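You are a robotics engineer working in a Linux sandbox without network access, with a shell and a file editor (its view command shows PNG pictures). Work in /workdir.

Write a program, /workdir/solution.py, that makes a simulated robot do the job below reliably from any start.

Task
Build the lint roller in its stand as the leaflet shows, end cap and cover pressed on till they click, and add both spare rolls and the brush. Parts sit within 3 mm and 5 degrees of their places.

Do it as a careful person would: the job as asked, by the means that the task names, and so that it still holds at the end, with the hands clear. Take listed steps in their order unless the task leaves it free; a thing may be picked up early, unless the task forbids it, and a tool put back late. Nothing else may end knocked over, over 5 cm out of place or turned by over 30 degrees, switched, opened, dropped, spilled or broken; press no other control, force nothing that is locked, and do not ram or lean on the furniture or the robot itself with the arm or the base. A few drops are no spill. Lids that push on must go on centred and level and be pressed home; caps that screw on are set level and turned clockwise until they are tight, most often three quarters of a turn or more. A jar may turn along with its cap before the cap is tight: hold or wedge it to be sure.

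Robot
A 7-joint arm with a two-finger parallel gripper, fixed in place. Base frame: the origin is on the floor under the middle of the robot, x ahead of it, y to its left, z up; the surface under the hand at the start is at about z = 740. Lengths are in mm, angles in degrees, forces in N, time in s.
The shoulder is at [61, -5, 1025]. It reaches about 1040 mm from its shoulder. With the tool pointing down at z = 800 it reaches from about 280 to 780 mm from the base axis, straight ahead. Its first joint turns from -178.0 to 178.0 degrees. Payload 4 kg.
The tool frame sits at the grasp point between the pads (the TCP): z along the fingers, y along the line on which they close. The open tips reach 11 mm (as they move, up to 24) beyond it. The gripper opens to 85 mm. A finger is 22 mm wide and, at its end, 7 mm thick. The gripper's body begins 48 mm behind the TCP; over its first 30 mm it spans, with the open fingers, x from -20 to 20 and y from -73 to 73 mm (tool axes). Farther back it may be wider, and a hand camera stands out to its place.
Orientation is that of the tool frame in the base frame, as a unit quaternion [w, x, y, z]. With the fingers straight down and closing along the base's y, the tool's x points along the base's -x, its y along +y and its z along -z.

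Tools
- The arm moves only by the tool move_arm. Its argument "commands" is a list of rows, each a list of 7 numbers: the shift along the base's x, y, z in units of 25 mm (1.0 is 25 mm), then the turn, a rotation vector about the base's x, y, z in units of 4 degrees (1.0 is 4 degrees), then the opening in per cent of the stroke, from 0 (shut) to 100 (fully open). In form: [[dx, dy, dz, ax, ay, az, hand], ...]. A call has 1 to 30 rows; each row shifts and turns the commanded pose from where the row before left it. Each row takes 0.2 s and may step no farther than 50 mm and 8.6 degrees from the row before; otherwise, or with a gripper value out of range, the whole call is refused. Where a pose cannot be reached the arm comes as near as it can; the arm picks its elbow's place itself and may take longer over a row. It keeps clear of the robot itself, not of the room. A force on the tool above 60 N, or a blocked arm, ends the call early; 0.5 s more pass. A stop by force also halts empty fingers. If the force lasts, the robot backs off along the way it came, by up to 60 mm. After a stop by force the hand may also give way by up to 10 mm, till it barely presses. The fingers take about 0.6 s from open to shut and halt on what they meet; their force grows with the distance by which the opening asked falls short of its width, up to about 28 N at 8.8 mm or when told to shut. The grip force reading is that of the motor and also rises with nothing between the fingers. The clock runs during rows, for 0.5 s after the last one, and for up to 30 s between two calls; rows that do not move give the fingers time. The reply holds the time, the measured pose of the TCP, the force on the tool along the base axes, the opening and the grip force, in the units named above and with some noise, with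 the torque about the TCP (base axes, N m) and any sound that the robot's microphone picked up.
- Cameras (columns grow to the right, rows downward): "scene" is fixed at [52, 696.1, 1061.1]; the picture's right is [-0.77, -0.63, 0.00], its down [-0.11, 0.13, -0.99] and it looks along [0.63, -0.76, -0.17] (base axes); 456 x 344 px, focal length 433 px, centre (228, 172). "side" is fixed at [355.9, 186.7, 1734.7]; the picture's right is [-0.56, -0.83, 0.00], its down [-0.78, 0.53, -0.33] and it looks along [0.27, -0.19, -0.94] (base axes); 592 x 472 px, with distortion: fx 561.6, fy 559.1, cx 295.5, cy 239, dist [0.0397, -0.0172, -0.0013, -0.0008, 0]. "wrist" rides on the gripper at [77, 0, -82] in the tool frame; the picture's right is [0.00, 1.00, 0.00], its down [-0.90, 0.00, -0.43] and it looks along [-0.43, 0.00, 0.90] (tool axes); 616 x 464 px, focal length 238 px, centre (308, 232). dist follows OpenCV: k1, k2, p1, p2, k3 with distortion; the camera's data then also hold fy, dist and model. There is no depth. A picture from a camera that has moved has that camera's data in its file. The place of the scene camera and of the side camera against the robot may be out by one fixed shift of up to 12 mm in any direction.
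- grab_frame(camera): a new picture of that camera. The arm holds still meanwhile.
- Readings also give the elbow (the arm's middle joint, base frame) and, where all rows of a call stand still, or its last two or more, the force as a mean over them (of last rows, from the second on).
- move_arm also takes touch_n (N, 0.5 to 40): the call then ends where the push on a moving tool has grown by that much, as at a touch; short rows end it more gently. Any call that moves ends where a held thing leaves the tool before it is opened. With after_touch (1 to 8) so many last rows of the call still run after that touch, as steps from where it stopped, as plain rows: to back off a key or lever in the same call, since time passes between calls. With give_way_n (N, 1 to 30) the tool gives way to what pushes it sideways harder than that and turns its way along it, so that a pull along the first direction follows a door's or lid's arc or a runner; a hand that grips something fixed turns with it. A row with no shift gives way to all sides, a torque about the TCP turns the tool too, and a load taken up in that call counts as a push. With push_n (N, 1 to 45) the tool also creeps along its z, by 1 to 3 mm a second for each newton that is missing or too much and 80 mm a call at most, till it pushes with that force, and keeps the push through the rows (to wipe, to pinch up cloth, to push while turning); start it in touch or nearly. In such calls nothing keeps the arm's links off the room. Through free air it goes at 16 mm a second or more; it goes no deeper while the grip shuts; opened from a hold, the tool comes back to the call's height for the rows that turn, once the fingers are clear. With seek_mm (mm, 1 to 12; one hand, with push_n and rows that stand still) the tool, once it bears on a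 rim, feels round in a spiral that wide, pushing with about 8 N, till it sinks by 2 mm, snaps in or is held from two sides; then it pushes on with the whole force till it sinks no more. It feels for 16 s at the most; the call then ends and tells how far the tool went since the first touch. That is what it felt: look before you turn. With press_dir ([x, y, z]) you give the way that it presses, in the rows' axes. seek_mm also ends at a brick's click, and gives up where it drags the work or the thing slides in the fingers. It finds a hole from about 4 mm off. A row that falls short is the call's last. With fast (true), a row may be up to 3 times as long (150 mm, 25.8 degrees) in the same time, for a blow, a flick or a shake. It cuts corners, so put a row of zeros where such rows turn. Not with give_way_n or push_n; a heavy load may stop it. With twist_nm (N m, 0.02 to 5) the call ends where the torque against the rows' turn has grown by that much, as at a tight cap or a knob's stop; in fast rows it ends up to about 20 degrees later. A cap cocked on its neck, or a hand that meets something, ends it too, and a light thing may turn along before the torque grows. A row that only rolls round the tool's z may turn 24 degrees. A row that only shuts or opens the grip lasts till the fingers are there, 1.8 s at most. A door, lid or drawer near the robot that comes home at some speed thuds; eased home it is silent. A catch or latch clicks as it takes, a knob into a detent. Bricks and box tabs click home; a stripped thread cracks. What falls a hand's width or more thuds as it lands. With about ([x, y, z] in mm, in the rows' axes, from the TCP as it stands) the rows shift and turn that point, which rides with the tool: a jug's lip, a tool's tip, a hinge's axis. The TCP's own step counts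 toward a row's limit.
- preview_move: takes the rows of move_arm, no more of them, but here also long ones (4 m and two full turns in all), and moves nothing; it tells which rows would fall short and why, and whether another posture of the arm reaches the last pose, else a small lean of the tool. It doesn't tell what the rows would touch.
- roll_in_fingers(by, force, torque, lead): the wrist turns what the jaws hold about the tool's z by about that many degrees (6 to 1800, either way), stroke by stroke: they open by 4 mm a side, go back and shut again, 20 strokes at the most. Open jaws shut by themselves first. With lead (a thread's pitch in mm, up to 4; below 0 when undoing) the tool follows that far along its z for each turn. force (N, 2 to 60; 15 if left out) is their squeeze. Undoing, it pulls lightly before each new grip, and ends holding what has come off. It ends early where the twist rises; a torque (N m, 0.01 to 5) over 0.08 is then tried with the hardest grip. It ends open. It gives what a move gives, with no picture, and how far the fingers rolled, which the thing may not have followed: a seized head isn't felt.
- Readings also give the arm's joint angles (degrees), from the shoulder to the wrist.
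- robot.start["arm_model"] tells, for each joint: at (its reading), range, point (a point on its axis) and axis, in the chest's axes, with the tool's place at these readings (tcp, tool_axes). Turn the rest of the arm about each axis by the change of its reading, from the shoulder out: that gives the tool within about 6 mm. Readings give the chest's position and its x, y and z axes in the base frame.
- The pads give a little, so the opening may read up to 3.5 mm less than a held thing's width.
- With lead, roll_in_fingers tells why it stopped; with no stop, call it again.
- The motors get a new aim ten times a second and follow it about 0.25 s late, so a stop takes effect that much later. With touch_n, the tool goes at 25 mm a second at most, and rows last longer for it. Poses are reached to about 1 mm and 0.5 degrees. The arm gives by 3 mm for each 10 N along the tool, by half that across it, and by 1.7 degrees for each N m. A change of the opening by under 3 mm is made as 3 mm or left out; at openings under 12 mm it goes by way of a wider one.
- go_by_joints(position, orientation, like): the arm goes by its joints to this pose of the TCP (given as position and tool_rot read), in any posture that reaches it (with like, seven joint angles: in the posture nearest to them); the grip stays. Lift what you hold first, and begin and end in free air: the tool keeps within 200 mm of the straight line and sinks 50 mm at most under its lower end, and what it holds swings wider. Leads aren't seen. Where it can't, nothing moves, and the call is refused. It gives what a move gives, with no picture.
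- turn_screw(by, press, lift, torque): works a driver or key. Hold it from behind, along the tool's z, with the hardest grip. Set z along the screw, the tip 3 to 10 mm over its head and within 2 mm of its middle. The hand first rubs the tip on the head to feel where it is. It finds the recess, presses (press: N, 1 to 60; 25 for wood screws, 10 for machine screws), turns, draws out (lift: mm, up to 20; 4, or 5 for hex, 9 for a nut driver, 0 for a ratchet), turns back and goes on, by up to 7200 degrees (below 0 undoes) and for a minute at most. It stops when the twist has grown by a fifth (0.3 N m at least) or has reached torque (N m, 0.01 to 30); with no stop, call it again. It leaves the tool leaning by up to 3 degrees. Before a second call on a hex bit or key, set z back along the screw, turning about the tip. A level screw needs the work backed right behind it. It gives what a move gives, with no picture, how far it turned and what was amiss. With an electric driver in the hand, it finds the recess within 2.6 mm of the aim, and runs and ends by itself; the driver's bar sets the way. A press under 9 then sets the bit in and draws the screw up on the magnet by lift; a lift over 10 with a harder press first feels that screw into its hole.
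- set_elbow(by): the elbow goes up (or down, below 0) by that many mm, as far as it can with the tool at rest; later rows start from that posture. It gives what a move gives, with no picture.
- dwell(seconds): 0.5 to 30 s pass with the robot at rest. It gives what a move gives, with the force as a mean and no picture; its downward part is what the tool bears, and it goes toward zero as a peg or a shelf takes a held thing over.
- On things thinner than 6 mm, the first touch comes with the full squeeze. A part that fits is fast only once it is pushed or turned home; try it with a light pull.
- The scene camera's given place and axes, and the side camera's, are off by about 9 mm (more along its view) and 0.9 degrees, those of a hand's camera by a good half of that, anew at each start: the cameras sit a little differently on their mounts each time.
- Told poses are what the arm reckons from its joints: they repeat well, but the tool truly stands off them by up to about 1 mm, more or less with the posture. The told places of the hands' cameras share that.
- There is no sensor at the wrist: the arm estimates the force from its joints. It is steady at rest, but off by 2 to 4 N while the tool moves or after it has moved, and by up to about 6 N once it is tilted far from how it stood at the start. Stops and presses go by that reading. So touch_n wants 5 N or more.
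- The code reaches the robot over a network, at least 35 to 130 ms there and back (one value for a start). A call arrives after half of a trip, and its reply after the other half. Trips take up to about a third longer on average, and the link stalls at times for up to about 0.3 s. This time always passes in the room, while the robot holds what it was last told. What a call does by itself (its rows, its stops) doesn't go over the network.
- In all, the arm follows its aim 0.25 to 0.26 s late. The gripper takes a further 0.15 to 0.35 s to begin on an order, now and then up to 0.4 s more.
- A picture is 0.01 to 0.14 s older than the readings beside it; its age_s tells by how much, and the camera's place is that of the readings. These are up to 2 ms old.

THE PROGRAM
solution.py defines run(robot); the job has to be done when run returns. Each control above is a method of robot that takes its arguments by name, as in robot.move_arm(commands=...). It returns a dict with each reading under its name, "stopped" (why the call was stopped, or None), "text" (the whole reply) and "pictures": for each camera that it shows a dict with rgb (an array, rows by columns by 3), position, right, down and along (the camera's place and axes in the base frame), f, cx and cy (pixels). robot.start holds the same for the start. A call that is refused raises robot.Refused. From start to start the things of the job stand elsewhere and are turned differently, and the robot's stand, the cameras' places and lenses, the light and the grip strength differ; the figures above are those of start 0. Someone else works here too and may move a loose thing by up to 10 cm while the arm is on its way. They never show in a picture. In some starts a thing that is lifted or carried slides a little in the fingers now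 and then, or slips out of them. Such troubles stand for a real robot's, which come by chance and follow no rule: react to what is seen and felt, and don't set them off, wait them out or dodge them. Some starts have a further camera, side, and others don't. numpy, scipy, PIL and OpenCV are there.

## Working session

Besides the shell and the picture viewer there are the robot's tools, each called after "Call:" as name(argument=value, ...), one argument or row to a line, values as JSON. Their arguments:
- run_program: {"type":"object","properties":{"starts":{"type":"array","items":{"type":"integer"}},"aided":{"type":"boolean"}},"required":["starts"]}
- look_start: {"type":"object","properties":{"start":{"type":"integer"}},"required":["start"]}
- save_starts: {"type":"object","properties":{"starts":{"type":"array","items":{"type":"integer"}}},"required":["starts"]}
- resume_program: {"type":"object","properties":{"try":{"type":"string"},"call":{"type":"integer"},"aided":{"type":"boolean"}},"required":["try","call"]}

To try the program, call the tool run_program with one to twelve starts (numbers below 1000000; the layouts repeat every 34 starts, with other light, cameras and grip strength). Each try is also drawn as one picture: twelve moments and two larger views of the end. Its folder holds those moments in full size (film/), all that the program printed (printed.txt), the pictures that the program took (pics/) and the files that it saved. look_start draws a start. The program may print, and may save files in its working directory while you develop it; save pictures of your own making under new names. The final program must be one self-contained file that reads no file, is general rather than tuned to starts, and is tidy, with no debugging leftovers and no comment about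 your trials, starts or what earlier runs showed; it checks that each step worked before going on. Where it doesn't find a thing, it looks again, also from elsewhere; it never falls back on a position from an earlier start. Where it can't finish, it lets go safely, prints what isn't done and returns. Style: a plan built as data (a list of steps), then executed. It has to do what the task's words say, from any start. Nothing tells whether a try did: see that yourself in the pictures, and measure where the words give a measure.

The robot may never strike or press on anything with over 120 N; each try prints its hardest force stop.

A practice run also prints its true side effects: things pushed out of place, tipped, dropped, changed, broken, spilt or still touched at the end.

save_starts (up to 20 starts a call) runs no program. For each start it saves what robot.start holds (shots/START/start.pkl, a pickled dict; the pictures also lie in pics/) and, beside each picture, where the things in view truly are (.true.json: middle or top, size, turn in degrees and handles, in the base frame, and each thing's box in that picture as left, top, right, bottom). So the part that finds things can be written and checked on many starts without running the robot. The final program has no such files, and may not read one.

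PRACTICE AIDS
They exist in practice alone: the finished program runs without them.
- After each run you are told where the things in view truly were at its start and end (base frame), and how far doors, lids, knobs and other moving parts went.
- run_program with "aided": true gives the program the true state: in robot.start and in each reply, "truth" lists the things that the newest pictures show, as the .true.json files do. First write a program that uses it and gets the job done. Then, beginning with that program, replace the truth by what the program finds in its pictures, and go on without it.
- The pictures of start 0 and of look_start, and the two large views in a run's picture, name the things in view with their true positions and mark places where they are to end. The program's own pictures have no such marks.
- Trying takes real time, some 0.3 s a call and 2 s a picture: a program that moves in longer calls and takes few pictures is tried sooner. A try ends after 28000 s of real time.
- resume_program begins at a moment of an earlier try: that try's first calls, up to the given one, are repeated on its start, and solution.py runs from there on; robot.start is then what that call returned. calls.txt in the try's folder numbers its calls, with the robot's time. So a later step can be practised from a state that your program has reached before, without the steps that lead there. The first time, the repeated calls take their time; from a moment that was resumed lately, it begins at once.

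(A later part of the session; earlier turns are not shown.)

```bash
cd /workdir; sed -n 420,860p solution.py
```

```text
        """Offset along the normal and strength of the likeliest edge near each contour point."""
        steps, g = self.edge_strength(pixels, normals, reach)
        peaks = (g[:, 1:-1] >= g[:, :-2]) & (g[:, 1:-1] > g[:, 2:])
        at = np.argmax(peaks * np.sqrt(g[:, 1:-1]) * np.exp(-(steps[1:-1] / reach) ** 2), 1)
        rows = np.arange(len(g))
        a, b, c = (g[rows, at + k] for k in range(3))
        found = peaks[rows, at]
        return (steps[at + 1] + 0.25 * (a - c) / np.minimum(a - 2 * b + c, -1e-9)) * found, b * found

    def trace(self, points, tangents):
        """Pixels and picture normals of contour points."""
        pixels = self.project(points)
        along = unit(self.project(points + 0.1 * tangents) - pixels)
        return pixels, along[:, ::-1] * [1, -1]

    def in_sight(self, points, things):
        """Which points neither the hand nor any of the opaque things hides."""
        seen = self.shows(points)
        for thing in things:
            if thing.kind != 'cover' and seen.any():
                local = inv(thing.T)
                seen[seen] = ~blocked(thing.shape, apply(local, points[seen]), apply(local, self.eye))
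        return seen

    def contour_of(self, thing, others=()):
        """The points and tangents of a thing's contour that this picture can show."""
        P, tangents = contour(thing.shape, apply(inv(thing.T), self.eye))
        points = apply(thing.T, P)
        seen = self.in_sight(points, [thing, *(t for t in others if t is not thing)])
        return points[seen], tangents[seen] @ thing.T[:3, :3].T

    def misfit(self, points, tangents, reach):
        """For contour points: pixels to the edge, weights, and pixels gained per mm of shift."""
        pixels, normals = self.trace(points, tangents)
        offset, strength = self.nearest_edges(pixels, normals, reach)
        local = apply(inv(self.T), points)
        gain = normals * self.focal / local[:, 2:]
        gain = np.c_[gain, -(gain * local[:, :2]).sum(1) / local[:, 2]]
        return offset, np.clip((strength - 0.015) / 0.06, 0, 1), gain @ self.T[:3, :3].T


class Palette:
    """Sorts pixels by how their colour differs from the green of the bench in this light."""

    def __init__(self, views):
        tones = np.vstack([view.tones[view.room > 0][::7] for view in views])
        tones = tones[(tones[:, 2] > 3.3) & (np.abs(tones[:, 1] + 0.25) < 0.3)]
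        counts, edges = np.histogram(tones[:, 0], 100, (-0.45, 0.3))
        counts = ndimage.gaussian_filter1d(counts.astype(float), 1.5)
        greenest = np.argmax((counts == ndimage.maximum_filter1d(counts, 9)) & (counts > 0.08 * counts.max()))
        bench = tones[np.abs(tones[:, 0] - edges[greenest] - 0.004) < 0.04]
        self.green = np.median(bench, 0)
        bands = np.array_split((bench - self.green)[np.argsort(bench[:, 2])], 12)
        self.tints = np.array([(np.median(b[:, 2]), np.median(b[:, 1] - 1.5 * b[:, 0])) for b in bands]).T

    def paint(self, view):
        """Gives the view a picture for each colour."""
        red, blue, light = cv2.split(view.tones - self.green)
        greenish = ramp(red - 0.4 * np.maximum(blue, 0), 0.07, 0.04) * ramp(red, -0.2, -0.14) * ramp(light, -1.9, -1.6)
        tint = blue - 1.5 * red - np.interp(light, *self.tints).astype(np.float32)
        greenish *= 1 - ramp(red, 0.05, 0.08) * ramp(light, 0.6, 0.8)
        shade = light - cv2.blur(light * greenish, (91, 91)) / (cv2.blur(greenish, (91, 91)) + 0.01)
        colours = {
            'bench': greenish * ramp(np.abs(blue + 0.04), 0.3, 0.25),
            'clear': greenish * ramp(tint, 0.01, 0.08) * ramp(blue, 0.35, 0.3),
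            'tinted': ramp(tint, -0.1, 0.4),
            'teal': ramp(red, -0.12, -0.25) * ramp(blue, 0.45, 0.3),
            'cream': ramp(red, 0.1, 0.16) * ramp(red, 0.42, 0.34) * ramp(blue, -0.04, -0.12) * ramp(blue, -0.9, -0.7),
            'pale': ramp(red, 0.03, 0.08) * ramp(red, 0.32, 0.26) * ramp(blue, -0.16, -0.08) * ramp(light, -1.1, -0.7),
            'dark': ramp(red, 0.03, 0.08) * ramp(blue, -0.3, -0.2) * ramp(np.minimum(shade, 1.5 - 5 * red), 0, -0.45),
        }
        view.colours = {name: (255 * image).astype(np.uint8) for name, image in colours.items()}


def twist_gain(gain, points, pivot):
    """Pixels gained per mm of shift and per degree of turn about pivot."""
    return np.c_[gain, np.radians(np.cross(points - pivot, gain))]


def robust_step(J, offset, weight, scale, stiffness, pull):
    """Least squares step that heeds outliers little; stiffness draws the step toward pull."""
    step = np.zeros(J.shape[1])
    for _ in range(6):
        w = weight / (1 + ((offset - J @ step) / scale) ** 2)
        step = np.linalg.solve((J.T * w) @ J + np.diag(stiffness), (J.T * w) @ offset + stiffness * pull)
    return step


# ---------------------------------------------------------------- the arm

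class Chain:
    """The arm's kinematics, for many postures at once."""

    def __init__(self, start):
        model = start['arm_model']
        chest = pose(start['chest position'], np.transpose(start['chest axes']))
        self.at, self.limits = np.array(model['at'], float), np.array(model['range'], float) + [5, -5]
        self.points, self.axes = apply(chest, model['point']), unit(model['axis'] @ chest[:3, :3].T)
        self.tool = chest @ pose(model['tcp'], np.transpose(model['tool_axes']))
        self.cross = np.cross(np.eye(3), self.axes[:, None])
        self.shoulder = self.points[1]

    def forward(self, q):
        """Tool poses, and a point and the axis of each joint."""
        angle = np.radians(q - self.at)[..., None, None]
        turns = np.eye(3) + np.sin(angle) * self.cross + (1 - np.cos(angle)) * (self.cross @ self.cross)
        T = np.tile(np.eye(4), (len(q), 1, 1))
        R, t = T[:, :3, :3], T[:, :3, 3]
        points, axes = np.empty((2, len(q), 7, 3))
        for j in range(7):
            points[:, j], axes[:, j] = R @ self.points[j] + t, R @ self.axes[j]
            R[:] = R @ turns[:, j]
            t[:] = points[:, j] - R @ self.points[j]
        return T @ self.tool, points, axes

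    def postures(self, goals):
        """Elbow-up postures for the goals from several ways of holding the wrist, and their shortfalls."""
        seeds = np.array([(0, 35, 0, 75, 0, bend, roll) for bend in (55, -45) for roll in (-115, 0, 115)], float)
        q = np.tile(seeds, (len(goals), 1, 1))
        q[:, :, 0] = self.bearing(goals[:, :3, 3] - 300 * goals[:, :3, 2])[:, None]
        q, short = self.solve(np.repeat(goals, len(seeds), 0), q.reshape(-1, 7), 30)
        return q.reshape(len(goals), -1, 7), short.reshape(len(goals), -1)

    def lifted(self, q, lift, pull):
        """A posture near q with the tool higher up, and drawn in by pull or as far as the arm's length demands."""
        T, joints, _ = self.forward(q[None])
        wrist = joints[0, 5] + lift * UP - self.shoulder
        length = np.linalg.norm(joints[0, [3, 5]] - joints[0, [1, 3]], axis=1).sum() - 20
        inward = max(pull, np.hypot(*wrist[:2]) - np.sqrt(max(length ** 2 - wrist[2] ** 2, 0)))
        return self.solve(moved(T, lift * UP - inward * unit(wrist * [1, 1, 0])), q)[0][0]

    def bearing(self, points):
        return np.degrees(np.arctan2(points[..., 1] - self.shoulder[1], points[..., 0] - self.shoulder[0]))

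    def solve(self, goals, q, rounds=25):
        """Postures near q that reach the goals, and by how many mm they fall short."""
        q = np.array(np.broadcast_to(q, (len(goals), 7)))
        for _ in range(rounds):
            T, points, axes = self.forward(q)
            turned = Rotation.from_matrix(goals[:, :3, :3] @ T[:, :3, :3].transpose(0, 2, 1)).as_rotvec()
            error = np.c_[(goals[:, :3, 3] - T[:, :3, 3]) / 300, turned]
            J = np.concatenate([np.cross(axes, T[:, None, :3, 3] - points) / 300, axes], 2)
            damped = J.transpose(0, 2, 1) @ J + 1e-3 * np.eye(6)
            step = np.degrees(J @ np.linalg.solve(damped, error[..., None]))[..., 0]
            q = np.clip(q + step / np.maximum(np.abs(step).max(1, keepdims=True) / 25, 1), *self.limits.T)
        return q, np.linalg.norm(error, axis=1) * 300


class Arm:
    """The robot's controls in terms of poses. Every move is reckoned from the measured pose."""

    def __init__(self, robot):
        self.robot, self.chain, self.lens = robot, Chain(robot.start), Lens()
        self.width, self.clicks, self.holding = STROKE, 0, False
        self.note(robot.start)

    def call(self, control, **arguments):
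        try:
            return control(**arguments)
        except self.robot.Refused as reason:
            raise Refusal(f'a call was refused ({reason})') from None

    def note(self, reply):
        """Takes in the readings of a reply, and notices when the fingers have lost what they held."""
        w, x, y, z = reply['tool_rot']
        self.T = pose(reply['position'], Rotation.from_quat([x, y, z, w]).as_matrix())
        self.q, self.opening = np.array(reply['joint angles'], float), reply['opening']
        self.force, self.squeeze = np.array(reply['wrist_force'], float), reply['grip_force']
        self.stopped = reply['stopped'] or ''
        self.clicks += any(sound in str(reply.get('heard')) for sound in ('snap', 'click'))
        if self.holding and (self.squeeze < 0.6 or self.opening < 3):
            self.holding = False
            raise Trouble('the part slipped out of the fingers')

    def step(self, by, turned=np.zeros(3), pace=25.0, **options):
        """Shifts and turns the tool at pace mm a row. Tells whether it went all the way."""
        count = int(max(np.linalg.norm(by) / pace, np.linalg.norm(turned) / 5)) + 1
        row = [*map(float, np.r_[by / 25, turned / 4] / count), float(min(100 * self.width / STROKE, 100))]
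        for done in range(0, count, 30):
            self.note(self.call(self.robot.move_arm, commands=[row] * min(30, count - done), **options))
            if self.stopped:
                return False
        return True

    def move(self, goal, **options):
        return self.step(goal[:3, 3] - self.T[:3, 3], rotation_between(self.T, goal), **options)

    def settle(self, goal):
        """Moves to a pose in free air and takes out what error is left."""
        for _ in range(3):
            if self.miss(goal) > 0.35 and not self.move(goal):
                raise Trouble('the hand met something on its way')
        if self.miss(goal) > 3:
            raise Trouble('the arm falls short of a pose')

    def miss(self, goal):
        return max(np.linalg.norm(goal[:3, 3] - self.T[:3, 3]), 1.5 * np.linalg.norm(rotation_between(self.T, goal)))

    def grip(self, width):
        self.width = width
        self.step(np.zeros(3))

    def grip_lightly(self, width, force):
        """Grips a soft thing, and grips again wider or tighter until the squeeze is near the force."""
        self.grip(width)
        for _ in range(5):
            if abs(self.squeeze - force) < 0.8:
                return
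            width += np.clip((self.squeeze - force) / 2.4, -1.2, 1.2)
            self.grip(width + 8)
            self.grip(width)

    def feel(self, down):
        """Feels round for the way in, and slides on into it."""
        still = [0.0] * 6 + [float(100 * self.width / STROKE)]
        self.note(self.call(self.robot.move_arm, commands=[still] * 3, push_n=8, seek_mm=5, press_dir=down.tolist()))

    def swing(self, q, splits=2):
        """Goes to a posture by the joints, in pieces short enough to keep to the straight way between postures."""
        pieces = int(np.abs(q - self.q).max() / 75) + 1
        for posture in np.linspace(self.q, q, pieces + 1)[1:]:
            T = self.chain.forward(posture[None])[0][0]
            x, y, z, w = Rotation.from_matrix(T[:3, :3]).as_quat().tolist()
            try:
                self.note(self.call(self.robot.go_by_joints, position=T[:3, 3].tolist(), orientation=[w, x, y, z],
                                    like=posture.tolist()))
            except Refusal:
                if not splits:
                    raise
                self.swing((self.q + posture) / 2, splits - 1)
                self.swing(posture, splits - 1)
            if 'left the tool' in self.stopped and splits:
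                self.swing(posture, splits - 1)
            if self.stopped:
                raise Trouble('the arm met something on its way')

    def picture(self):
        picture = self.call(self.robot.grab_frame, camera='wrist')['pictures']['wrist']
        self.lens.note(self.T, picture)
        return View(picture, self.lens, self.opening)


# ---------------------------------------------------------------- finding things

def probes(kind):
    """Points just inside a thing, and points round it that some picture should show clear of it."""
    shape = SHAPES[kind]
    if kind == 'leaflet':
        foot = [(x, 10, 8) for x in range(-200, 201, 20)]
        sides = [(x, 0, z) for x in (-222, 222) for z in range(10, 200, 20)]
        return np.array([(x, 0, z) for x in range(-200, 201, 50) for z in (10, 60, 130)]), np.array(foot + sides)
    if kind == 'stand':
        return skin(shape[:1], 16, -5), skin(shape[:1], 16, 7)
    inner, outer = skin(shape, 11, -2.5), skin(shape, 11, 6.5)
    if kind == 'spool':
        inner = np.vstack([inner[::2], skin([tube(10, 79, 80)], 4)])
    return inner, outer[distance_to(shape, outer) > 6]


class Space:
    """Cells over the bench, and what a set of pictures shows at them."""

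    STEP = np.array([4.0, 4.0, 8.0])

    def __init__(self, views, level):
        self.views = views
        eyes = np.array([view.eye[:2] for view in views])
        self.origin = np.r_[eyes.min(0) - 380, level + 4]
        self.size = np.r_[(np.ptp(eyes, axis=0) + 760) // self.STEP[:2], 1].astype(int)
        green = self.colour('bench')[0][0] > 0.4
        green = cv2.morphologyEx(green.astype(np.uint8), cv2.MORPH_OPEN, np.ones((7, 7)))
        if not green.any():
            raise Trouble('the bench is not in sight')
        rim = cv2.convexHull(cv2.findNonZero(green))
        x, y, width, depth = cv2.boundingRect(rim)
        self.origin += np.array([x - 10, y - 10, 0]) * self.STEP
        self.size = np.array([width + 20, depth + 20, 34])
        self.bench = cv2.fillConvexPoly(np.zeros(self.size[1::-1], np.uint8), rim - [x - 10, y - 10], 1) > 0

    def gather(self, images):
        """For each cell, the mean and the least of the images at the pixels that show it."""
        count, total = np.zeros((2, *self.size[::-1]), np.uint16)
        least = np.full(self.size[::-1], 255, np.uint8)
        for view, image in zip(self.views, images):
            coded = ((image * 254 + 1) * view.room).astype(np.uint8)
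            camera = np.r_[np.c_[np.diag(view.focal), view.centre], [[0, 0, 1]]] @ inv(view.T)[:3]
            cells = camera @ pose(self.origin, np.diag(self.STEP))
            ahead = cells[2, 0] * np.arange(self.size[0]) + cells[2, 1] * np.arange(self.size[1])[:, None]
            for k in range(self.size[2]):
                plane = np.c_[cells[:, :2], cells[:, 3] + k * cells[:, 2]]
                layer = cv2.warpPerspective(coded, plane, tuple(self.size[:2]),
                                            flags=cv2.WARP_INVERSE_MAP | cv2.INTER_NEAREST) * (ahead > -plane[2, 2])
                count[k] += layer > 0
                total[k] += layer
                np.minimum(least[k], layer - np.uint8(1), out=least[k])
        return (total - count) / np.maximum(count * np.float32(254), 508), least * (count > 0) / np.float32(254)

    def colour(self, name):
        return self.gather(view.colour(name) for view in self.views)

    def index(self, points):
        """Flat cell offsets of points that are given from a spot on the bench."""
        cells = np.maximum(np.round((points - [0, 0, 4]) / self.STEP), [-1e9, -1e9, 0]).astype(int)
        return cells @ [1, self.size[0], self.size[0] * self.size[1]]

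    def footprints(self, things):
        image = np.zeros(self.size[1::-1], np.uint8)
        for thing in things:
            cells = (apply(thing.T, skin(thing.shape[:1], 10)) - self.origin) / self.STEP
            cv2.fillConvexPoly(image, cv2.convexHull(cells[:, :2].round().astype(np.int32)), 1)
        return image > 0

    def search(self, kind, known):
        """For each way of resting, likely things of a kind with their scores, best first.

        A thing is likely where its colour fills it in all pictures, and ends at its skin.
        """
        mean, least = self.colour(COLOURS[kind])
        mean = (3 * mean + least) / 4
        inner, outer = probes(kind)
        allowed = self.bench & ~self.footprints(known)
        if kind in ('leaflet', 'stand'):
            allowed[::2], allowed[:, ::2] = False, False
        for rest in RESTS[kind]:
            base = at_rest(kind, rest).T
            step = 360 if kind in ROUND and not rest[1] else {'leaflet': 3, 'stand': 5}.get(kind, 12)
            core = self.index(apply(base, inner.mean(0)) * UP)
            cells = np.flatnonzero(allowed)
            cells = cells[mean.take(cells + core) > (0.1 if kind in ('roll', 'spool') else 0.35)]
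            best, yaws = np.zeros((2, allowed.size))
            for yaw in range(0, 360, step):
                T = turn('z', yaw) @ base
                around = apply(T, outer)
                filled = mean.take(cells[:, None] + self.index(apply(T, inner)), mode='clip').mean(1)
                spilt = least.take(cells[:, None] + self.index(around[around[:, 2] > 0]), mode='clip').mean(1)
                score = filled * (1 - spilt) ** 2
                better = score > best[cells]
                best[cells[better]], yaws[cells[better]] = score[better], yaw
            peaks = np.flatnonzero(best == ndimage.maximum_filter(best.reshape(allowed.shape), 7).ravel().clip(0.2))
            peaks = peaks[np.argsort(-best[peaks])]
            spots = np.c_[peaks % self.size[0], peaks // self.size[0], 0 * peaks] * self.STEP + self.origin - 4 * UP
            yield [(best[c], Thing(kind, shift(*spot) @ turn('z', yaws[c]) @ base)) for c, spot in zip(peaks, spots)]


# ---------------------------------------------------------------- measuring things

ON_BENCH = (30, 30, 0.01, 0.01, 0.01, 30)
LEAST_RATING = dict(cover=0.8, leaflet=1.0)


def edges_of(things, views, others, reach):
    """For each view that shows the things: the view, contour points, and their misfit."""
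    for view in views:
        points, tangents = map(np.vstack, zip(*(view.contour_of(thing, [*things, *others]) for thing in things)))
        if len(points) >= 8:
            offset, weight, gain = view.misfit(points, tangents, reach)
            yield view, points, offset, weight * min(1, 30 / len(points)) / 0.4 ** 2, gain


def refine(things, views, others, play=ON_BENCH, frame=None, reaches=(6, 4, 3, 2, 2)):
    """Shifts and turns the things as one until their contours lie on edges; play is how far is likely, in frame."""
    frame = shift(*things[0].middle) if frame is None else frame
    local, total = [inv(frame) @ thing.T for thing in things], np.zeros(6)
    for reach in reaches:
        rows = [(twist_gain(gain, points, frame[:3, 3]) @ np.kron(np.eye(2), frame[:3, :3]), offset, weight)
                for _, points, offset, weight, gain in edges_of(things, views, others, reach)]
        if rows:
            total += robust_step(*map(np.concatenate, zip(*rows)), max(reach / 5, 0.5), 1 / np.square(play), -total)
        for thing, T in zip(things, local):
            thing.T = frame @ twist(total) @ T


Match = namedtuple('Match', 'seen colour edges')


def match(thing, views, others):
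    """How much of a thing the views can show, the share of that in its colour, and of its contour on edges."""
    others = [other for other in others if other is not thing]
    points = thing.skin(9 if thing.length < 200 else 30, -2.5)
    values = np.concatenate([view.sample(view.colour(COLOURS[thing.kind]), view.project(points))
                             [view.in_sight(points, others)] for view in views])
    hit = whole = 0.0
    for view in views:
        rim, tangents = view.contour_of(thing, others)
        if len(rim) >= 8:
            offset, weight, _ = view.misfit(rim, tangents, 2.5)
            lengths = np.linalg.norm(np.cross(tangents, unit(rim - view.eye)), axis=1)
            hit, whole = hit + lengths @ (weight * (np.abs(offset) < 0.9)), whole + lengths.sum()
    return Match(len(values) / len(points), values.mean() if len(values) else 0.0, hit / max(whole, 1))


def open_end_first(cover, views):
    """Evidence that a cover is the right way round: through its open end one sees a single wall, so less tint."""
    disc, evidence = skin([tube(r, 0, 0) for r in (6, 12, 18)], 5), 0.0
    for view in views:
        bench, tinted = view.colour('bench'), view.colour('tinted')
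        for sign, z in ((1, 0), (-1, cover.length)):
            ray = apply(inv(cover.T), view.eye) - z * UP
            slant = min(abs(ray[2]) / np.hypot(*ray[:2]), 0.9)
            end, body = (view.project(apply(cover.T, disc + (z + sign * d) * UP)) for d in (0, 50 * slant + 5))
            usable = view.sample(bench, end) * view.sample(bench, body)
            step = np.clip(view.sample(tinted, body) - view.sample(tinted, end), -0.16, 0.16)
            evidence += sign * (usable * step).mean() * slant * (300 / np.linalg.norm(ray)) ** 2
    return evidence


def flipped(thing):
    """The same thing end over end."""
    return Thing(thing.kind, thing.T @ shift(z=thing.length) @ turn('y', 180))


def best_views(thing, views, count=6):
    points = thing.skin(25)
    return sorted(views, key=lambda view: -view.shows(points).mean() / np.linalg.norm(view.eye - thing.middle))[:count]


def find(space, kind, known, count=1):
    """Up to count things of a kind that rest on the bench apart from the known ones."""
    rated, guesses = [], []
    for likely in space.search(kind, known):
        guesses += itertools.islice((pair for pair in likely if not any(map(pair[1].overlaps, known))), count + 2)
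    for score, guess in guesses:
        views = best_views(guess, space.views)
        others = {'stand': [turn('z', 180)], 'cover': [shift(z=z) for z in (-9, 9) if lean_of(guess.T) > 45]}
        for change in [np.eye(4), *others.get(kind, [])]:
            thing = Thing(kind, guess.T @ change)
            refine([thing], views, known)
            seen, _, edges = match(thing, views, known)
            if seen > 1 and score + edges > LEAST_RATING.get(kind, 1.15):
                rated.append((score + edges, thing))
    found = []
    for _, thing in sorted(rated, key=lambda pair: -pair[0]):
        if len(found) < count and not any(map(thing.overlaps, found)):
            found.append(flipped(thing) if kind == 'cover' and open_end_first(thing, space.views) < 0 else thing)
    return found


def pad_contour():
    """Points and tangents, in tool axes, on the edges of the wide open finger pads."""
    rows = []
    for side in (1, -1):
```

```bash
cd /workdir; sed -n 860,1220p solution.py
```

```text
    for side in (1, -1):
        inner, outer = side * 42.94, side * 49.43
        rows += [(x, y, z, 0, 0, 1) for x, y in ((-11.06, inner), (11.06, outer)) for z in np.linspace(-21, 5.4, 14)]
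        rows += [(x, inner, 11.77, 1, 0, 0) for x in np.linspace(-5.7, 5.7, 8)]
        rows += [(9.15, y, 10.52, 0, 1, 0) for y in inner + (outer - inner) * np.linspace(0.2, 0.8, 6)]
    return np.hsplit(np.array(rows), 2)


def hand_view(views):
    """A view in which the room is blurred away and the open fingers stay sharp."""
    view = copy.copy(views[0])
    view.contrast = np.int16(np.median([v.contrast for v in views], 0, overwrite_input=True))
    return view


def place_camera(lens, view):
    """Finds roughly where the camera sits on the hand, from where the finger pads appear."""
    points, tangents = pad_contour()
    lens.error = np.eye(4)
    _, normals = view.trace(apply(view.tool, points), tangents @ view.tool[:3, :3].T)
    slope = [cv2.Sobel(np.float32(view.contrast.mean(2)), cv2.CV_32F, *order) for order in ((1, 0), (0, 1))]
    slope = cv2.GaussianBlur(np.dstack(slope), (0, 0), 1.0)
    offsets, scores = np.mgrid[-21:21.1:1.5, -12:12.1:0.8, -12:12.1:0.8].reshape(3, -1).T[:, ::-1], []
    for batch in np.array_split(offsets, 30):
        local = apply(inv(lens.mount), points) - batch[:, None]
        across = (view.sample(slope, local[..., :2] / local[..., 2:] * view.focal + view.centre) * normals).sum(2)
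        scores.append(np.sqrt(np.abs(across)).sum(1))
    lens.error = shift(*offsets[np.argmax(np.concatenate(scores))])


def calibrate(lens, hand, views, things):
    """Fits the camera's mount, the things and the height of the bench together. Gives the change in that height."""
    pads, tangents = pad_contour()
    rise = 0.0
    for reach in (8, 6, 4, 3, 2, 2):
        points = apply(hand.tool, pads)
        offset, weight, gain = hand.misfit(points, tangents @ hand.tool[:3, :3].T, min(reach, 3))
        rows = [(None, hand, points, offset, weight / 0.4 ** 2, gain)]
        rows += [(k, *row) for k, thing in enumerate(things) for row in edges_of([thing], views, things, reach)]
        blocks = []
        for k, view, points, offset, weight, gain in rows:
            J = np.zeros((len(points), 7 + 3 * len(things)))
            J[:, :6] = -twist_gain(gain, points, view.eye) @ np.kron(np.eye(2), view.T[:3, :3])
            if k is not None:
                J[:, [7 + 3 * k, 8 + 3 * k, 6, 9 + 3 * k]] = twist_gain(gain, points, things[k].middle)[:, [0, 1, 2, 5]]
            blocks.append((J, offset, weight))
        stiffness = np.full(7 + 3 * len(things), 0.3)
        step = robust_step(*map(np.concatenate, zip(*blocks)), max(reach / 5, 0.4), stiffness, 0 * stiffness)
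        lens.error = lens.error @ twist(step[:6])
        rise += step[6]
        for thing, (x, y, yaw) in zip(things, step[7:].reshape(-1, 3)):
            thing.T = shift(*thing.middle) @ twist([x, y, step[6], 0, 0, yaw]) @ shift(*-thing.middle) @ thing.T
    return rise


# ---------------------------------------------------------------- the bench

OVERLOOK = TABLE + 320


class Clutter:
    """Whatever else stands on the bench: the cells that no picture shows empty, piled up from its top."""

    def __init__(self, space, things):
        covered = [(view, view.silhouettes(things, 3)) for view in space.views]
        solid = space.gather(np.maximum(1 - view.colour('bench'), known) for view, known in covered)[0] > 0.9
        strange = space.gather((1 - view.colour('bench')) * (1 - known) for view, known in covered)[0] > 0.3
        filled = solid & strange & ndimage.binary_erosion(space.bench, iterations=3)
        filled[0] = ndimage.binary_opening(filled[0], np.ones((3, 3)))
        for k in range(1, len(filled)):
            filled[k] &= filled[k - 1]
        self.standing, self.inland = (
            np.argwhere(ndimage.binary_erosion(cells, iterations=margin))[:, ::-1] * space.STEP[:2] + space.origin[:2]
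            for cells, margin in ((filled[0], 3), (space.bench, 18)))
        self.origin, self.filled = space.origin, filled
        flat = np.array([cv2.distanceTransform(np.uint8(~layer), cv2.DIST_L2, 0) for layer in filled]).clip(0, 200)
        flat, heights = flat * np.float32(Space.STEP[0]), np.float32(Space.STEP[2] * np.arange(len(filled)))
        self.gap = np.array([np.hypot(flat, heights[:, None, None] - z).min(0) for z in heights])

    def distance(self, points):
        cells = ((points - self.origin) / Space.STEP).reshape(-1, 3).T[::-1]
        gap = ndimage.map_coordinates(self.gap, cells, order=1, mode='nearest')
        return (gap + np.maximum(cells[0] - len(self.gap) + 1, 0) * Space.STEP[2]).reshape(points.shape[:-1])


class Bench:
    """What is where: the stand with the parts built into it, the loose things, and the clutter."""

    def __init__(self, arm):
        self.arm, self.level, self.surveys = arm, TABLE, 0
        self.stand, self.built, self.loose, self.clutter, self.palette = None, [], [], None, None

    @property
    def things(self):
        return [*filter(None, [self.stand]), *self.built, *self.loose]

    def spare(self, kind):
        return [thing for thing in self.loose if thing.kind == kind]

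    def next_for(self, step):
        """The parts to choose from for a step: one that is perched over the seat, or else all of its kind."""
        mouth = apply(self.seat(step), step.entry * UP)
        return [part for part in self.spare(step.kind) if part.distance(mouth) < 5] or self.spare(step.kind)

    def seat(self, step):
        base = next(thing for thing in self.things if thing.kind == step.on)
        return base.T @ shift(*step.seat)

    def overlook(self, bearing, radius, tilt):
        """Takes a picture from high over the bench."""
        chain = self.arm.chain
        goal = shift(*chain.shoulder[:2], OVERLOOK) @ turn('z', bearing) @ shift(radius) @ turn('y', -tilt) @ DOWNWARD
        self.arm.swing(chain.solve(goal[None], [bearing, 20, 0, 85, 0, 45, 0], 40)[0][0])
        return self.arm.picture()

    def sweep(self):
        """Pictures along the bench to both of its ends, each time from somewhat other places."""
        arm, views, bearings = self.arm, [], []
        phase = self.surveys * 0.382 % 1
        self.surveys += 1
        arm.step(UP * max(OVERLOOK - arm.T[2, 3], 0))
        arm.grip(STROKE)
        first = arm.chain.bearing(arm.T[:3, 3]) + 18 * phase
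        for way in (np.arange(first, -100, -18), np.arange(first + 18, 110, 18)):
            with suppress(Trouble):
                for bearing in way:
                    views.append(self.overlook(bearing, 420 + 40 * phase, 28))
                    Palette(views).paint(views[-1])
                    if views[-1].colour('bench')[:, 270:346].mean() < 0.06:
                        break
                    bearings.append(bearing)
        for bearing in sorted(bearings)[:0:-1]:
            with suppress(Trouble):
                views.append(self.overlook(bearing - 9, 630 - 50 * phase, 20))
        if len(views) < 3:
            raise Trouble('the arm finds no way to look over the bench')
        return views

    def paint(self, views):
        for view in views:
            view.mask_hand()
        self.palette = Palette(views)
        for view in views:
            self.palette.paint(view)
        return Space(views, self.level)

    def survey(self):
        """Looks over the whole bench: finds the stand, how far the plan has come, and the parts still to go."""
        views, lens = self.sweep(), self.arm.lens
        if not lens.calibrated:
            hand = hand_view(views)
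            place_camera(lens, hand)
            space = self.paint(views)
            marks = next(space.search('roll', []))[:3] + next(space.search('handle', []))[:1]
            self.level = TABLE + calibrate(lens, hand, views, [thing for score, thing in marks if score > 0.6])
        space = self.paint(views)
        self.loose = find(space, 'leaflet', [])
        self.find_stand(space)
        wanted = [step.kind for step in PLAN[len(self.built):]]
        for kind in SHAPES:
            if kind in wanted:
                self.loose += find(space, kind, self.things, wanted.count(kind))
        if lens.calibrated and wanted and len(self.spare(wanted[0])) < wanted.count(wanted[0]):
            step, closest = PLAN[len(self.built)], best_views(self.stand, views)
            if not self.confirm(step, closest):
                self.find_perched(step, closest)
        if not lens.calibrated:
            self.level += calibrate(lens, hand, views, [t for t in self.things if t.kind not in ('leaflet', 'cover')])
            lens.calibrated = len(self.loose) >= len(wanted) - 2
        self.clutter = Clutter(space, self.things)

    def find_stand(self, space):
        if self.stand:
            with suppress(Trouble):
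                return self.measure_build(best_views(self.stand, space.views))
        found = find(space, 'stand', self.loose)
        if not found:
            raise Trouble('the stand is not to be seen')
        self.stand = self.stand or found[0]
        self.move_stand(found[0].T)
        self.measure_build(best_views(self.stand, space.views))

    def move_stand(self, T):
        change = T @ inv(self.stand.T)
        for thing in (self.stand, *self.built):
            thing.T = change @ thing.T

    def measure_build(self, views):
        """Measures where the stand is and how the roller leans in it, if the views show enough of them."""
        stand, others = copy.copy(self.stand), self.things[1:]
        refine([stand], views, others, (3, 3, 0.1, 0.01, 0.01, 2))
        seen, _, edges = match(stand, views, others)
        if seen < 0.15:
            return
        if edges < 0.5:
            raise Trouble('the stand is not where it was')
        self.move_stand(stand.T)
        roller = [part for part, step in zip(self.built, PLAN) if 'handle' in (step.kind, step.on)]
        if roller:
            refine(roller, views, self.things, (0.15, 0.15, 0.01, 0.3, 0.3, 0.01), roller[0].T @ shift(z=15))

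    def confirm(self, step, views):
        """Counts the step's part as built in if the pictures show it in its seat."""
        part = Thing(step.kind, self.seat(step))
        refine([part], views, self.things, (0.5, 0.5, 0.5, 0.5, 0.5, 0.3), part.T, (8, 6, 4, 3, 2))
        seated = (match(part, views, self.things).edges > (0.4 if part.kind == 'cover' else 0.5)
                  and np.linalg.norm(part.middle - apply(self.seat(step), UP * part.length / 2)) < 5)
        if seated:
            self.built.append(part if step.kind == 'handle' else Thing(step.kind, self.seat(step)))
        return seated

    def find_perched(self, step, views):
        """Looks for the step's part caught on the top of its post or in the mouth of its hole."""
        mouth, guesses = self.seat(step) @ shift(z=step.entry), []
        for x, y in itertools.product((-18, 0, 18), repeat=2):
            guesses.append(Thing(step.kind, mouth @ twist([0, 0, -5, x, y, 0])))
            refine(guesses[-1:], views, self.things, (3, 3, 3, 8, 8, 2), guesses[-1].T, (10, 8, 6, 4, 3, 2))
        edges = [match(guess, views, self.things).edges for guess in guesses]
        if max(edges) > 0.55:
            self.loose.append(guesses[np.argmax(edges)])

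    def look(self):
        view = self.arm.picture()
        self.palette.paint(view)
        return view

    def measure(self, part, view):
        """Measures a loose part anew from close by."""
        again = copy.copy(part)
        others = [thing for thing in self.things if thing is not part]
        refine([again], [view], others, (2, 2, 0.01, 0.01, 0.01, 2), reaches=(8, 6, 4, 3, 2, 2))
        seen, colour, edges = match(again, [view], others)
        if seen > 0.1 and colour + edges < (0.5 if part.kind == 'cover' else 0.9):
            raise Trouble(f'the {part.kind} is not where it was')
        part.T = again.T

    def check(self, view, load=None):
        """Makes sure that what the view shows of the bench is as it was."""
        for thing in self.loose:
            if thing is not load and thing.kind != 'leaflet':
                seen, colour, edges = match(thing, [view], self.things)
                if seen > 0.6 and colour < 0.3 and edges < 0.35:
                    raise Trouble(f'the {thing.kind} has been moved')
        feet = np.c_[self.clutter.standing, np.full(len(self.clutter.standing), self.level + 4)]
        pixels = view.project(feet[np.linalg.norm(feet - self.arm.T[:3, 3], axis=1) < 300])
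        if view.sample(view.colour('bench') * (1 - view.silhouettes(self.things, 3)), pixels).sum() > 60:
            raise Trouble('something on the bench has been moved')


# ---------------------------------------------------------------- planning

# Where on its axis each part is held, and the opening that is asked for to hold it.
# A roll is held with no more than ROLL_SQUEEZE: pressed oval, it would bind on its post.
HOLDS = dict(handle=(135, 0), spool=(66, 0), roll=(68, 42.5), cap=(11, 0), cover=(75, 51), brush=(95, 0))
ROLL_SQUEEZE = 3.3
TILTS = (-75, -60, -45, -30, -15, 0, 10, 20, 30, 40, 50, 62, 75, 88)
STAND_OFF, NEAR, LIFT, HOVER, PLAY = 120.0, 40.0, 70.0, 14.0, 18.0

# Grip.T is the tool in the part's axes; a Station is a grip's pose, spun about the part's axis, with its postures.
Grip = namedtuple('Grip', 'T width opening cost')
Station = namedtuple('Station', 'cost grip part spin tool clear raised')


def grips_for(part, height, tilts, opening=0.0):
    """Ways to hold a part at a height on its axis, with the tool tilted off it and the finger tips off the bench."""
    half = next(s.half for s in part.shape if s.z0 < height < s.z1)
    room = apply(part.T, UP * height)[2] - part.skin(8)[:, 2].min() - 2.5
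    ideal = 10 if lean_of(part.T) < 45 else 55
    bites = [20] if room > 25 else [min(room, 20), min(room, 20) - 3]
    for side, tilt, bite in itertools.product([0] if part.kind in ROUND else [0, 90], tilts, bites):
        width, slant = 2 * half[0 if side else 1], min(abs(tilt), 180 - abs(tilt))
        T = shift(z=height) @ turn('z', side) @ turn('y', -tilt) @ DOWNWARD @ shift(z=bite - finger_tip(width))
        cost = 0.2 * abs(slant - ideal) + 4 * (tilt < 0) + 6 * (slant > 65) + bites[0] - bite
        yield Grip(T, width, max(width + PLAY, opening), cost)


def presses_for(part):
    """Ways to hold the shut finger tips just over the middle of a part's top."""
    for tilt in (0, 12, 24, 36):
        T = shift(z=part.length + 12) @ turn('y', -tilt) @ DOWNWARD @ shift(min(tilt, 8), 0, -finger_tip(0))
        yield Grip(T, 0, 0, tilt / 2)


def way_out(tool):
    """The direction in which the open hand leaves a part: half way between up and straight back."""
    return unit(UP - tool[..., :3, 2])


def carried(poses, balls):
    centres = balls[:, :3] @ poses[..., :3, :3].swapaxes(-1, -2) + poses[..., None, :3, 3]
    return np.concatenate([centres, np.broadcast_to(balls[:, 3:], (*centres.shape[:-1], 1))], -1)


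def strain(q):
    """How poorly a posture suits fine straight moves: wrist or elbow straight, joints near their ends."""
    swivel, elbow, twisted, wrist, roll = np.moveaxis(np.abs(q[..., 2:]), -1, 0)
    return (12 * ramp(wrist, 22, 6) + 25 * ramp(elbow, 32, 8) + 15 * ramp(wrist, 100, 112) + 15 * ramp(elbow, 130, 140)
            + 15 * ramp(np.maximum(roll, twisted), 135, 170) + 0.03 * (swivel + twisted + roll))


class Planner:
    """Chooses grips and ways that keep the arm clear of everything on the bench."""

    def __init__(self, arm, bench):
        self.arm, self.chain, self.bench = arm, arm.chain, bench

    def gaps(self, balls, things):
        """Least distances of sets of balls from the bench top, from the clutter and from each of the things."""
        centres, radii = balls[..., :3], balls[..., 3]
        gaps = [centres[..., 2] - self.bench.level + 3 * (radii < 4), self.bench.clutter.distance(centres) + 2]
        for thing in things:
            gap = np.linalg.norm(centres - thing.middle, axis=-1) - thing.radius
            near = gap - radii < 30
            gap[near] = thing.distance(centres[near])
            gaps.append(gap)
        return np.stack([(gap - radii).min(-1) for gap in gaps], -1)

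    def forearm(self, q):
        joints = self.chain.forward(q)[1]
        centres = np.linspace(joints[:, 3], joints[:, 5], 6, axis=1)
        return np.concatenate([centres, np.full((*centres.shape[:2], 1), 52)], -1)

    def stations(self, part, poses, grip, rise, others, before):
        """The best way to have the grip on the part at one of the poses, coming from a posture before; or None.

        The open hand has to come and go along its way out, and the shut one to rise straight up.
        """
        spins = range(0, 360, 15 if part.kind in ROUND else 180)
        options = [(T, spin) for T in poses for spin in spins]
        tools = np.array([T @ turn('z', spin) @ grip.T for T, spin in options])
        keep = np.flatnonzero(tools[:, 2, 2] < 0.05)
        gaps = np.full((len(tools), 2 + len(others)), np.inf)
        opened, shut = hand_balls(grip.opening), hand_balls(grip.width)
        outward, upward = way_out(tools), np.tile(UP, (len(tools), 1))
        for balls, ways, lengths in ((opened, outward, np.arange(0, STAND_OFF + 1, 24)),
                                     (shut, upward, np.linspace(0, rise, 4))):
            for length in lengths:
                swept = carried(moved(tools[keep], length * ways[keep]), balls)
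                gaps[keep] = np.minimum(gaps[keep], self.gaps(swept, others))
                keep = keep[gaps[keep].min(1) > 3]
        if not len(keep) or (distance_to(part.shape, apply(grip.T, opened[:, :3])) - opened[:, 3]).min() < 3:
            return None
        q, short = self.chain.postures(tools[keep])
        index = np.repeat(keep, q.shape[1])[short.ravel() < 1]
        q = q[short < 1]
        if not len(q):
            return None
        clear, far = self.chain.solve(moved(tools[index], STAND_OFF * outward[index]), q, 12)
        raised, high = self.chain.solve(moved(tools[index], rise * UP), q, 12)
        strains = np.max([strain(k) for k in (q, clear, raised)], 0)
        turned = np.maximum(np.abs(clear - q), np.abs(raised - q)).max(1)
        cost = (60 * np.exp(-gaps[index] / 6).sum(1) + strains + 30 * ramp(turned, 35, 70)
                + 0.04 * np.abs(q - before).max(1)
                + 1e3 * ((np.maximum(far, high) > 1) | (self.gaps(self.forearm(q), others).min(1) < 10)))
        k = np.argmin(cost)
        if cost[k] < 1e3:
            return Station(cost[k], grip, *options[index[k]], tools[index[k]], clear[k], raised[k])

    def reach(self, part, grips):
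        """The best station for one of the grips on a part that stays in its seat."""
        others = [thing for thing in self.bench.things if thing is not part]
```

```bash
cd /workdir; sed -n 1220,1563p solution.py
```

```text
        others = [thing for thing in self.bench.things if thing is not part]
        stations = list(filter(None, (self.stations(part, [part.T], grip, 20, others, self.arm.q) for grip in grips)))
        if not stations:
            raise Trouble(f'the {part.kind} is out of reach in its seat')
        return min(stations, key=lambda station: station.cost + station.grip.cost)

    def transfer(self, part, starts, goals, rise, grips):
        """The best pair of stations that takes the part from a start to a goal in one grip, with its cost."""
        others = [thing for thing in self.bench.things if thing is not part]
        picks = filter(None, (self.stations(part, starts, grip, LIFT, others, self.arm.q) for grip in grips))
        best = np.inf, None, None
        for pick in sorted(picks, key=lambda pick: pick.cost + pick.grip.cost):
            if pick.cost + pick.grip.cost < best[0]:
                place = self.stations(part, goals, pick.grip, rise, others, pick.raised)
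                if place and pick.cost + pick.grip.cost + place.cost < best[0]:
                    best = pick.cost + pick.grip.cost + place.cost, pick, place
        return best

    def build_in(self, part, step):
        either_end = part.kind in ('spool', 'roll') and lean_of(part.T) > 45
        starts = [part.T, flipped(part).T][:1 + either_end]
        grips = grips_for(part, HOLDS[part.kind][0], TILTS)
        return self.transfer(part, starts, [self.bench.seat(step)], step.entry + HOVER, grips)

    def park(self, part):
        """A transfer to a free spot, for a part that cannot be built in from where and how it is.

        A part that is not upright is gripped near either end, askew if need be, and is laid down turned.
        """
        hold, spot, upright = HOLDS[part.kind][0], self.free_spot(part), lean_of(part.T) < 45
        goals = [at_rest(part.kind, rest, yaw, spot).T for rest in RESTS[part.kind] if upright == (rest[1] == 0)
                 for yaw in range(0, 360, 360 if upright and part.kind in ROUND else 30)]
        if upright:
            return self.transfer(part, [part.T], goals, LIFT, grips_for(part, hold, TILTS))
        plans = []
        for height, tilts in ((hold, np.arange(30, 91, 12)), (part.length - hold, np.arange(102, 151, 12))):
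            point = apply(part.T, UP * height)
            starts = [shift(*point) @ turn('z', skew) @ shift(*-point) @ part.T for skew in (0, -13, 13, -26, 26)]
            plans.append(self.transfer(part, starts, goals, LIFT, grips_for(part, height, [*tilts, *-tilts], STROKE)))
        return min(plans, key=lambda plan: plan[0])

    def free_spot(self, part):
        """The roomiest spot on the bench within easy reach."""
        bench = self.bench
        spots = np.c_[bench.clutter.inland, np.full(len(bench.clutter.inland), bench.level)]
        obstacles = [bench.clutter, *(thing for thing in bench.things if thing is not part)]
        room = np.min([obstacle.distance(spots + 10 * UP) for obstacle in obstacles], 0)
        reach = np.linalg.norm((spots - self.chain.shoulder)[:, :2], axis=1)
        return spots[np.argmax(np.minimum(room, 110) - 0.3 * np.abs(reach - 560).clip(60)
                               - 0.02 * np.linalg.norm(spots - bench.stand.middle, axis=1))]

    def route(self, goal, load=None):
        """Postures to pass on the way to a goal posture: straight there, or over the top of what is in the way."""
        balls, others = hand_balls(self.arm.opening), [thing for thing in self.bench.things if thing is not load]
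        if load:
            points = apply(inv(self.arm.T), load.skin(12))
            balls = np.vstack([balls, np.c_[points, np.full(len(points), 4.0)]])
        ends = np.array([self.arm.q, goal])
        tools = self.chain.forward(ends)[0]

        def clearance(q):
            path = self.chain.forward(q)[0]
            return self.gaps(np.concatenate([carried(path, balls), self.forearm(q)], 1), others).min(1), path[:, :3, 3]

        def clear(a, b, margin):
            """Whether the way between two postures keeps the margin, or near the ends half of the gap there."""
            gaps, path = clearance(np.linspace(a, b, int(np.abs(b - a).max() / 1.5) + 2))
            off_ends = np.linalg.norm(path[:, None] - tools[:, :3, 3], axis=2)
            return (gaps > (near_ends + 0.007 * margin * off_ends).min(1).clip(None, margin)).all()

        end_gaps, ladders = clearance(ends)[0], []
        near_ends = np.minimum(end_gaps / 2, end_gaps - 2)
        for q in ends:
            rungs = [(lift * (1 + pull), self.chain.lifted(q, lift, pull * lift))
                     for lift, pull in itertools.product((50, 110, 180, 260), (0, 0.6))]
            ladders.append([(0, q)] + [rung for rung in rungs if clear(q, rung[1], 8)])
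        for margin in (28, 16, 8):
            for (_, a), (_, b) in sorted(itertools.product(*ladders), key=lambda pair: pair[0][0] + pair[1][0]):
                if clear(a, b, margin):
                    return [a, b, goal]
        raise Trouble('no clear way for the arm')

    def travel(self, goal, load=None):
        for posture in self.route(goal, load):
            if np.abs(posture - self.arm.q).max() > 0.7:
                self.arm.swing(posture)


# ---------------------------------------------------------------- the job

class Builder:
    """Carries out the steps of the plan, and checks each of them."""

    ATTEMPTS = 7

    def __init__(self, robot):
        self.arm = Arm(robot)
        self.bench = Bench(self.arm)
        self.planner = Planner(self.arm, self.bench)
        self.load = self.in_hand = self.origin = None
        self.informed, self.wary = False, True

    def achieve(self, number, step):
        """Does one step, looking again and starting over where it goes wrong. Tells whether it is done."""
        clicks = self.arm.clicks
        for attempt in range(self.ATTEMPTS):
            self.wary = attempt < 2
            try:
                if not self.informed:
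                    self.bench.survey()
                    self.informed = True
                if len(self.bench.built) == number:
                    self.build_in(step)
                if step.click:
                    self.click_home(number, clicks)
                return True
            except Trouble as trouble:
                print(f'{step.text}: {trouble}')
                self.informed = False
                self.let_go()
        return False

    def build_in(self, step):
        """Takes the step's part to its seat, by way of a free spot if it cannot be gripped well where it is.

        A cap or cover that does not go on is tried the other way round.
        """
        for _ in range(6):
            parts = self.bench.next_for(step)
            if not parts:
                raise Trouble(f'no {step.kind} is to be seen')
            plans = [(*self.planner.build_in(part, step), part) for part in parts]
            _, pick, place, part = min(plans, key=lambda plan: plan[0])
            if not pick:
                _, pick, place = self.planner.park(part)
                if not pick:
                    raise Trouble(f'the {step.kind} cannot be taken where it is')
                self.pick(part, pick)
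                self.set_down(place)
                continue
            self.pick(part, pick)
            if self.insert(step, place):
                return
            if part.kind not in ('cap', 'cover'):
                break
            self.set_down(self.origin)
            part.T = flipped(part).T
        raise Trouble(f'the {step.kind} does not go in')

    # ------------------------------------------------------------ taking and leaving

    def pick(self, part, station):
        self.take_hold(part, station)
        self.arm.step(LIFT * UP)

    def take_hold(self, part, station):
        """Closes in on a part, measuring it on the way, and grips it."""
        arm, bench, grip = self.arm, self.bench, station.grip
        on_part = inv(part.T) @ station.tool
        self.planner.travel(station.clear)
        arm.grip(grip.opening)
        view = bench.look()
        bench.measure(part, view)
        if self.wary:
            bench.check(view)
        tool = part.T @ on_part
        arm.move(moved(tool, NEAR * way_out(tool)))
        bench.measure(part, bench.look())
        tool = part.T @ on_part
        if not arm.move(tool, pace=4, touch_n=8) and arm.miss(tool) > 4:
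            raise Trouble('the hand met something on its way')
        arm.settle(tool)
        bench.measure(part, bench.look())
        off = (inv(arm.T) @ part.T @ on_part)[:3, 3]
        if np.linalg.norm(off) > 6:
            raise Trouble(f'the {part.kind} has shifted')
        if part.kind == 'roll':
            arm.grip_lightly(HOLDS['roll'][1], ROLL_SQUEEZE)
        else:
            arm.grip(HOLDS[part.kind][1])
        if not -7 < arm.opening - grip.width < 3:
            raise Trouble(f'the fingers did not close on the {part.kind}')
        self.load, self.origin = part, station._replace(tool=arm.T)
        self.in_hand = shift(off[0], 0, off[2]) @ inv(grip.T)
        arm.holding = True

    def carry(self, posture):
        self.load.T = self.arm.T @ self.in_hand
        self.planner.travel(posture, self.load)

    def measure_load(self, view):
        """Measures how the part sits in the fingers. Tells how far it has slid up between the pads."""
        part = self.load
        others = [thing for thing in self.bench.things if thing is not part]
        jaws = view.tool @ np.diag([1, (view.opening + 0.5) / ROLL_WIDTH if part.kind == 'roll' else 1, 1, 1])

        def rate(T):
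            return match(Thing(part.kind, jaws @ T), [view], others)

        def fit(across, along, pivot):
            guess = Thing(part.kind, jaws @ turn('y', pivot) @ shift(across) @ self.in_hand @ shift(z=along))
            refine([guess], [view], others, (0.5, 0.05, 0.5, 0.01, 1, 0.01), view.tool, (8, 5, 3, 2))
            T = inv(jaws) @ guess.T
            return rate(T).edges - 0.003 * np.linalg.norm([across, along, pivot]), T

        before = self.in_hand
        fits = [(rate(before).edges + 0.08, before), fit(0, 0, 0)]
        if max(edges for edges, _ in fits) < 0.65:
            far = itertools.starmap(fit, itertools.product((-4, 0, 4), (-10, -5, 0, 5, 10), (-16, -8, 0, 8, 16)))
            fits += [(edges - 0.15, T) for edges, T in far]
        self.in_hand = max(fits, key=lambda pair: pair[0])[1]
        part.T = view.tool @ self.in_hand
        _, colour, edges = rate(self.in_hand)
        if edges < 0.25 or (colour < 0.2 and part.kind != 'cover'):
            raise Trouble(f'the {part.kind} is not in the fingers as it was taken')
        return (inv(before) @ self.in_hand)[2, 3]

    def release(self):
        arm, self.load = self.arm, None
        arm.holding = False
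        arm.grip(min(arm.opening + PLAY, STROKE))
        arm.step(STAND_OFF * way_out(arm.T))

    def set_down(self, station):
        part = self.load
        self.carry(station.raised)
        with suppress(Trouble):
            self.measure_load(self.bench.look())
        tool = station.tool @ inv(station.grip.T) @ inv(self.in_hand)
        self.arm.move(moved(tool, 25 * UP))
        self.arm.move(moved(tool, -1 * UP), pace=3, touch_n=6)
        part.T = station.tool @ inv(station.grip.T)
        self.release()

    def let_go(self):
        """Puts back what the hand holds, and draws it away from everything."""
        arm = self.arm
        with suppress(Trouble):
            if self.load and arm.holding:
                arm.step(20 * UP)
                self.set_down(self.origin)
                return
        with suppress(Trouble):
            if self.load and arm.holding:
                arm.step((self.bench.level - arm.T[2, 3]) * UP, pace=5, touch_n=6)
        self.release()

    # ------------------------------------------------------------ building in

    def insert(self, step, station):
        """Puts the held part in its seat and checks it there. Gives False, still holding it, if it does not go in."""
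        arm, bench, part = self.arm, self.bench, self.load
        taken = self.in_hand
        self.carry(station.raised)
        for attempt in range(3):
            view = bench.look()
            self.measure_load(view)
            bench.measure_build([view])
            if self.wary:
                bench.check(view, part)
            seat = bench.seat(step)
            tool, axis = seat @ turn('z', station.spin) @ inv(self.in_hand), seat[:3, 2]
            if self.slide_in(step, tool, axis):
                break
            arm.move(moved(tool, (step.entry + HOVER) * axis), pace=10)
            if attempt == 2 or np.linalg.norm((self.in_hand - taken)[:3, 3]) > 10:
                return False
        self.release()
        view, part.T = bench.look(), seat
        bench.measure_build([view])
        bench.loose.remove(part)
        if not bench.confirm(step, [view]):
            raise Trouble(f'the {part.kind} is not in its seat')
        bench.measure_build([view])
        return True

    def slide_in(self, step, tool, axis):
        """Lowers the part along the axis to where the tool pose seats it. Tells whether it got there."""
        arm = self.arm

        def lower(height, touch):
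            arm.step((height - (arm.T - tool)[:3, 3] @ axis) * axis, pace=4, touch_n=touch)
            return (arm.T - tool)[:3, 3] @ axis

        arm.settle(moved(tool, (step.entry + 8) * axis))
        inside = max(step.entry - 16, 1)
        if lower(inside, 6) > inside + 4 and lower(inside, 8) > inside + 4:
            arm.feel(-axis)
        view = self.bench.look()
        tool = moved(tool, -self.measure_load(view) * axis)
        self.bench.measure_build([view])
        if (arm.T - tool)[:3, 3] @ axis > inside + 6:
            return False
        return any(lower(-2, touch) < min(step.entry - 4, 8) for touch in (8, 14, 14))

    def click_home(self, number, clicks):
        """Works on a step's part in its seat until a further click has been heard."""
        for action in (self.press, self.recentre, self.press):
            if self.arm.clicks == clicks:
                action(number)
        if self.arm.clicks == clicks:
            raise Trouble(f'the {PLAN[number].kind} did not click')

    def recentre(self, number):
        """Takes hold of a part that may sit off the middle of its catch, eases it up and sets it back centred."""
        arm, part, seat = self.arm, self.bench.built[number], self.bench.seat(PLAN[number])
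        station = self.planner.reach(part, grips_for(part, HOLDS[part.kind][0], TILTS))
        self.take_hold(part, station)
        arm.step(5 * UP, pace=1)
        arm.settle(moved(seat @ turn('z', station.spin) @ inv(self.in_hand), 5 * UP))
        arm.step(-7 * UP, pace=2, touch_n=6)
        part.T = seat
        self.release()
        self.bench.measure_build([self.bench.look()])

    def press(self, number):
        """Presses on the top of a part with the shut finger tips, ever harder until it clicks."""
        arm, part = self.arm, self.bench.built[number]
        station = self.planner.reach(part, presses_for(part))
        arm.grip(0)
        self.planner.travel(station.raised)
        arm.settle(station.tool)
        clicks, rest = arm.clicks, arm.force
        arm.step(-20 * UP, pace=2, touch_n=6)
        if (station.tool - arm.T)[2, 3] > 14:
            del self.bench.built[number:]
            raise Trouble(f'the {part.kind} is not in its seat')
        pushed = np.zeros(3)
        while arm.clicks == clicks and (arm.force - rest)[2] < 50 and pushed[2] > -55 and 'blocked' not in arm.stopped:
            by = np.r_[(station.tool - arm.T)[:2, 3], -2.5]
            arm.step(by)
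            pushed += by
        arm.step(-pushed, pace=5)
        arm.step(STAND_OFF * way_out(arm.T))
        self.bench.measure_build([self.bench.look()])


def run(robot):
    builder = Builder(robot)
    for number, step in enumerate(PLAN):
        if not builder.achieve(number, step):
            print('Not done:', '; '.join(step.text for step in PLAN[number:]))
            return
    print('The lint roller is built.')
```

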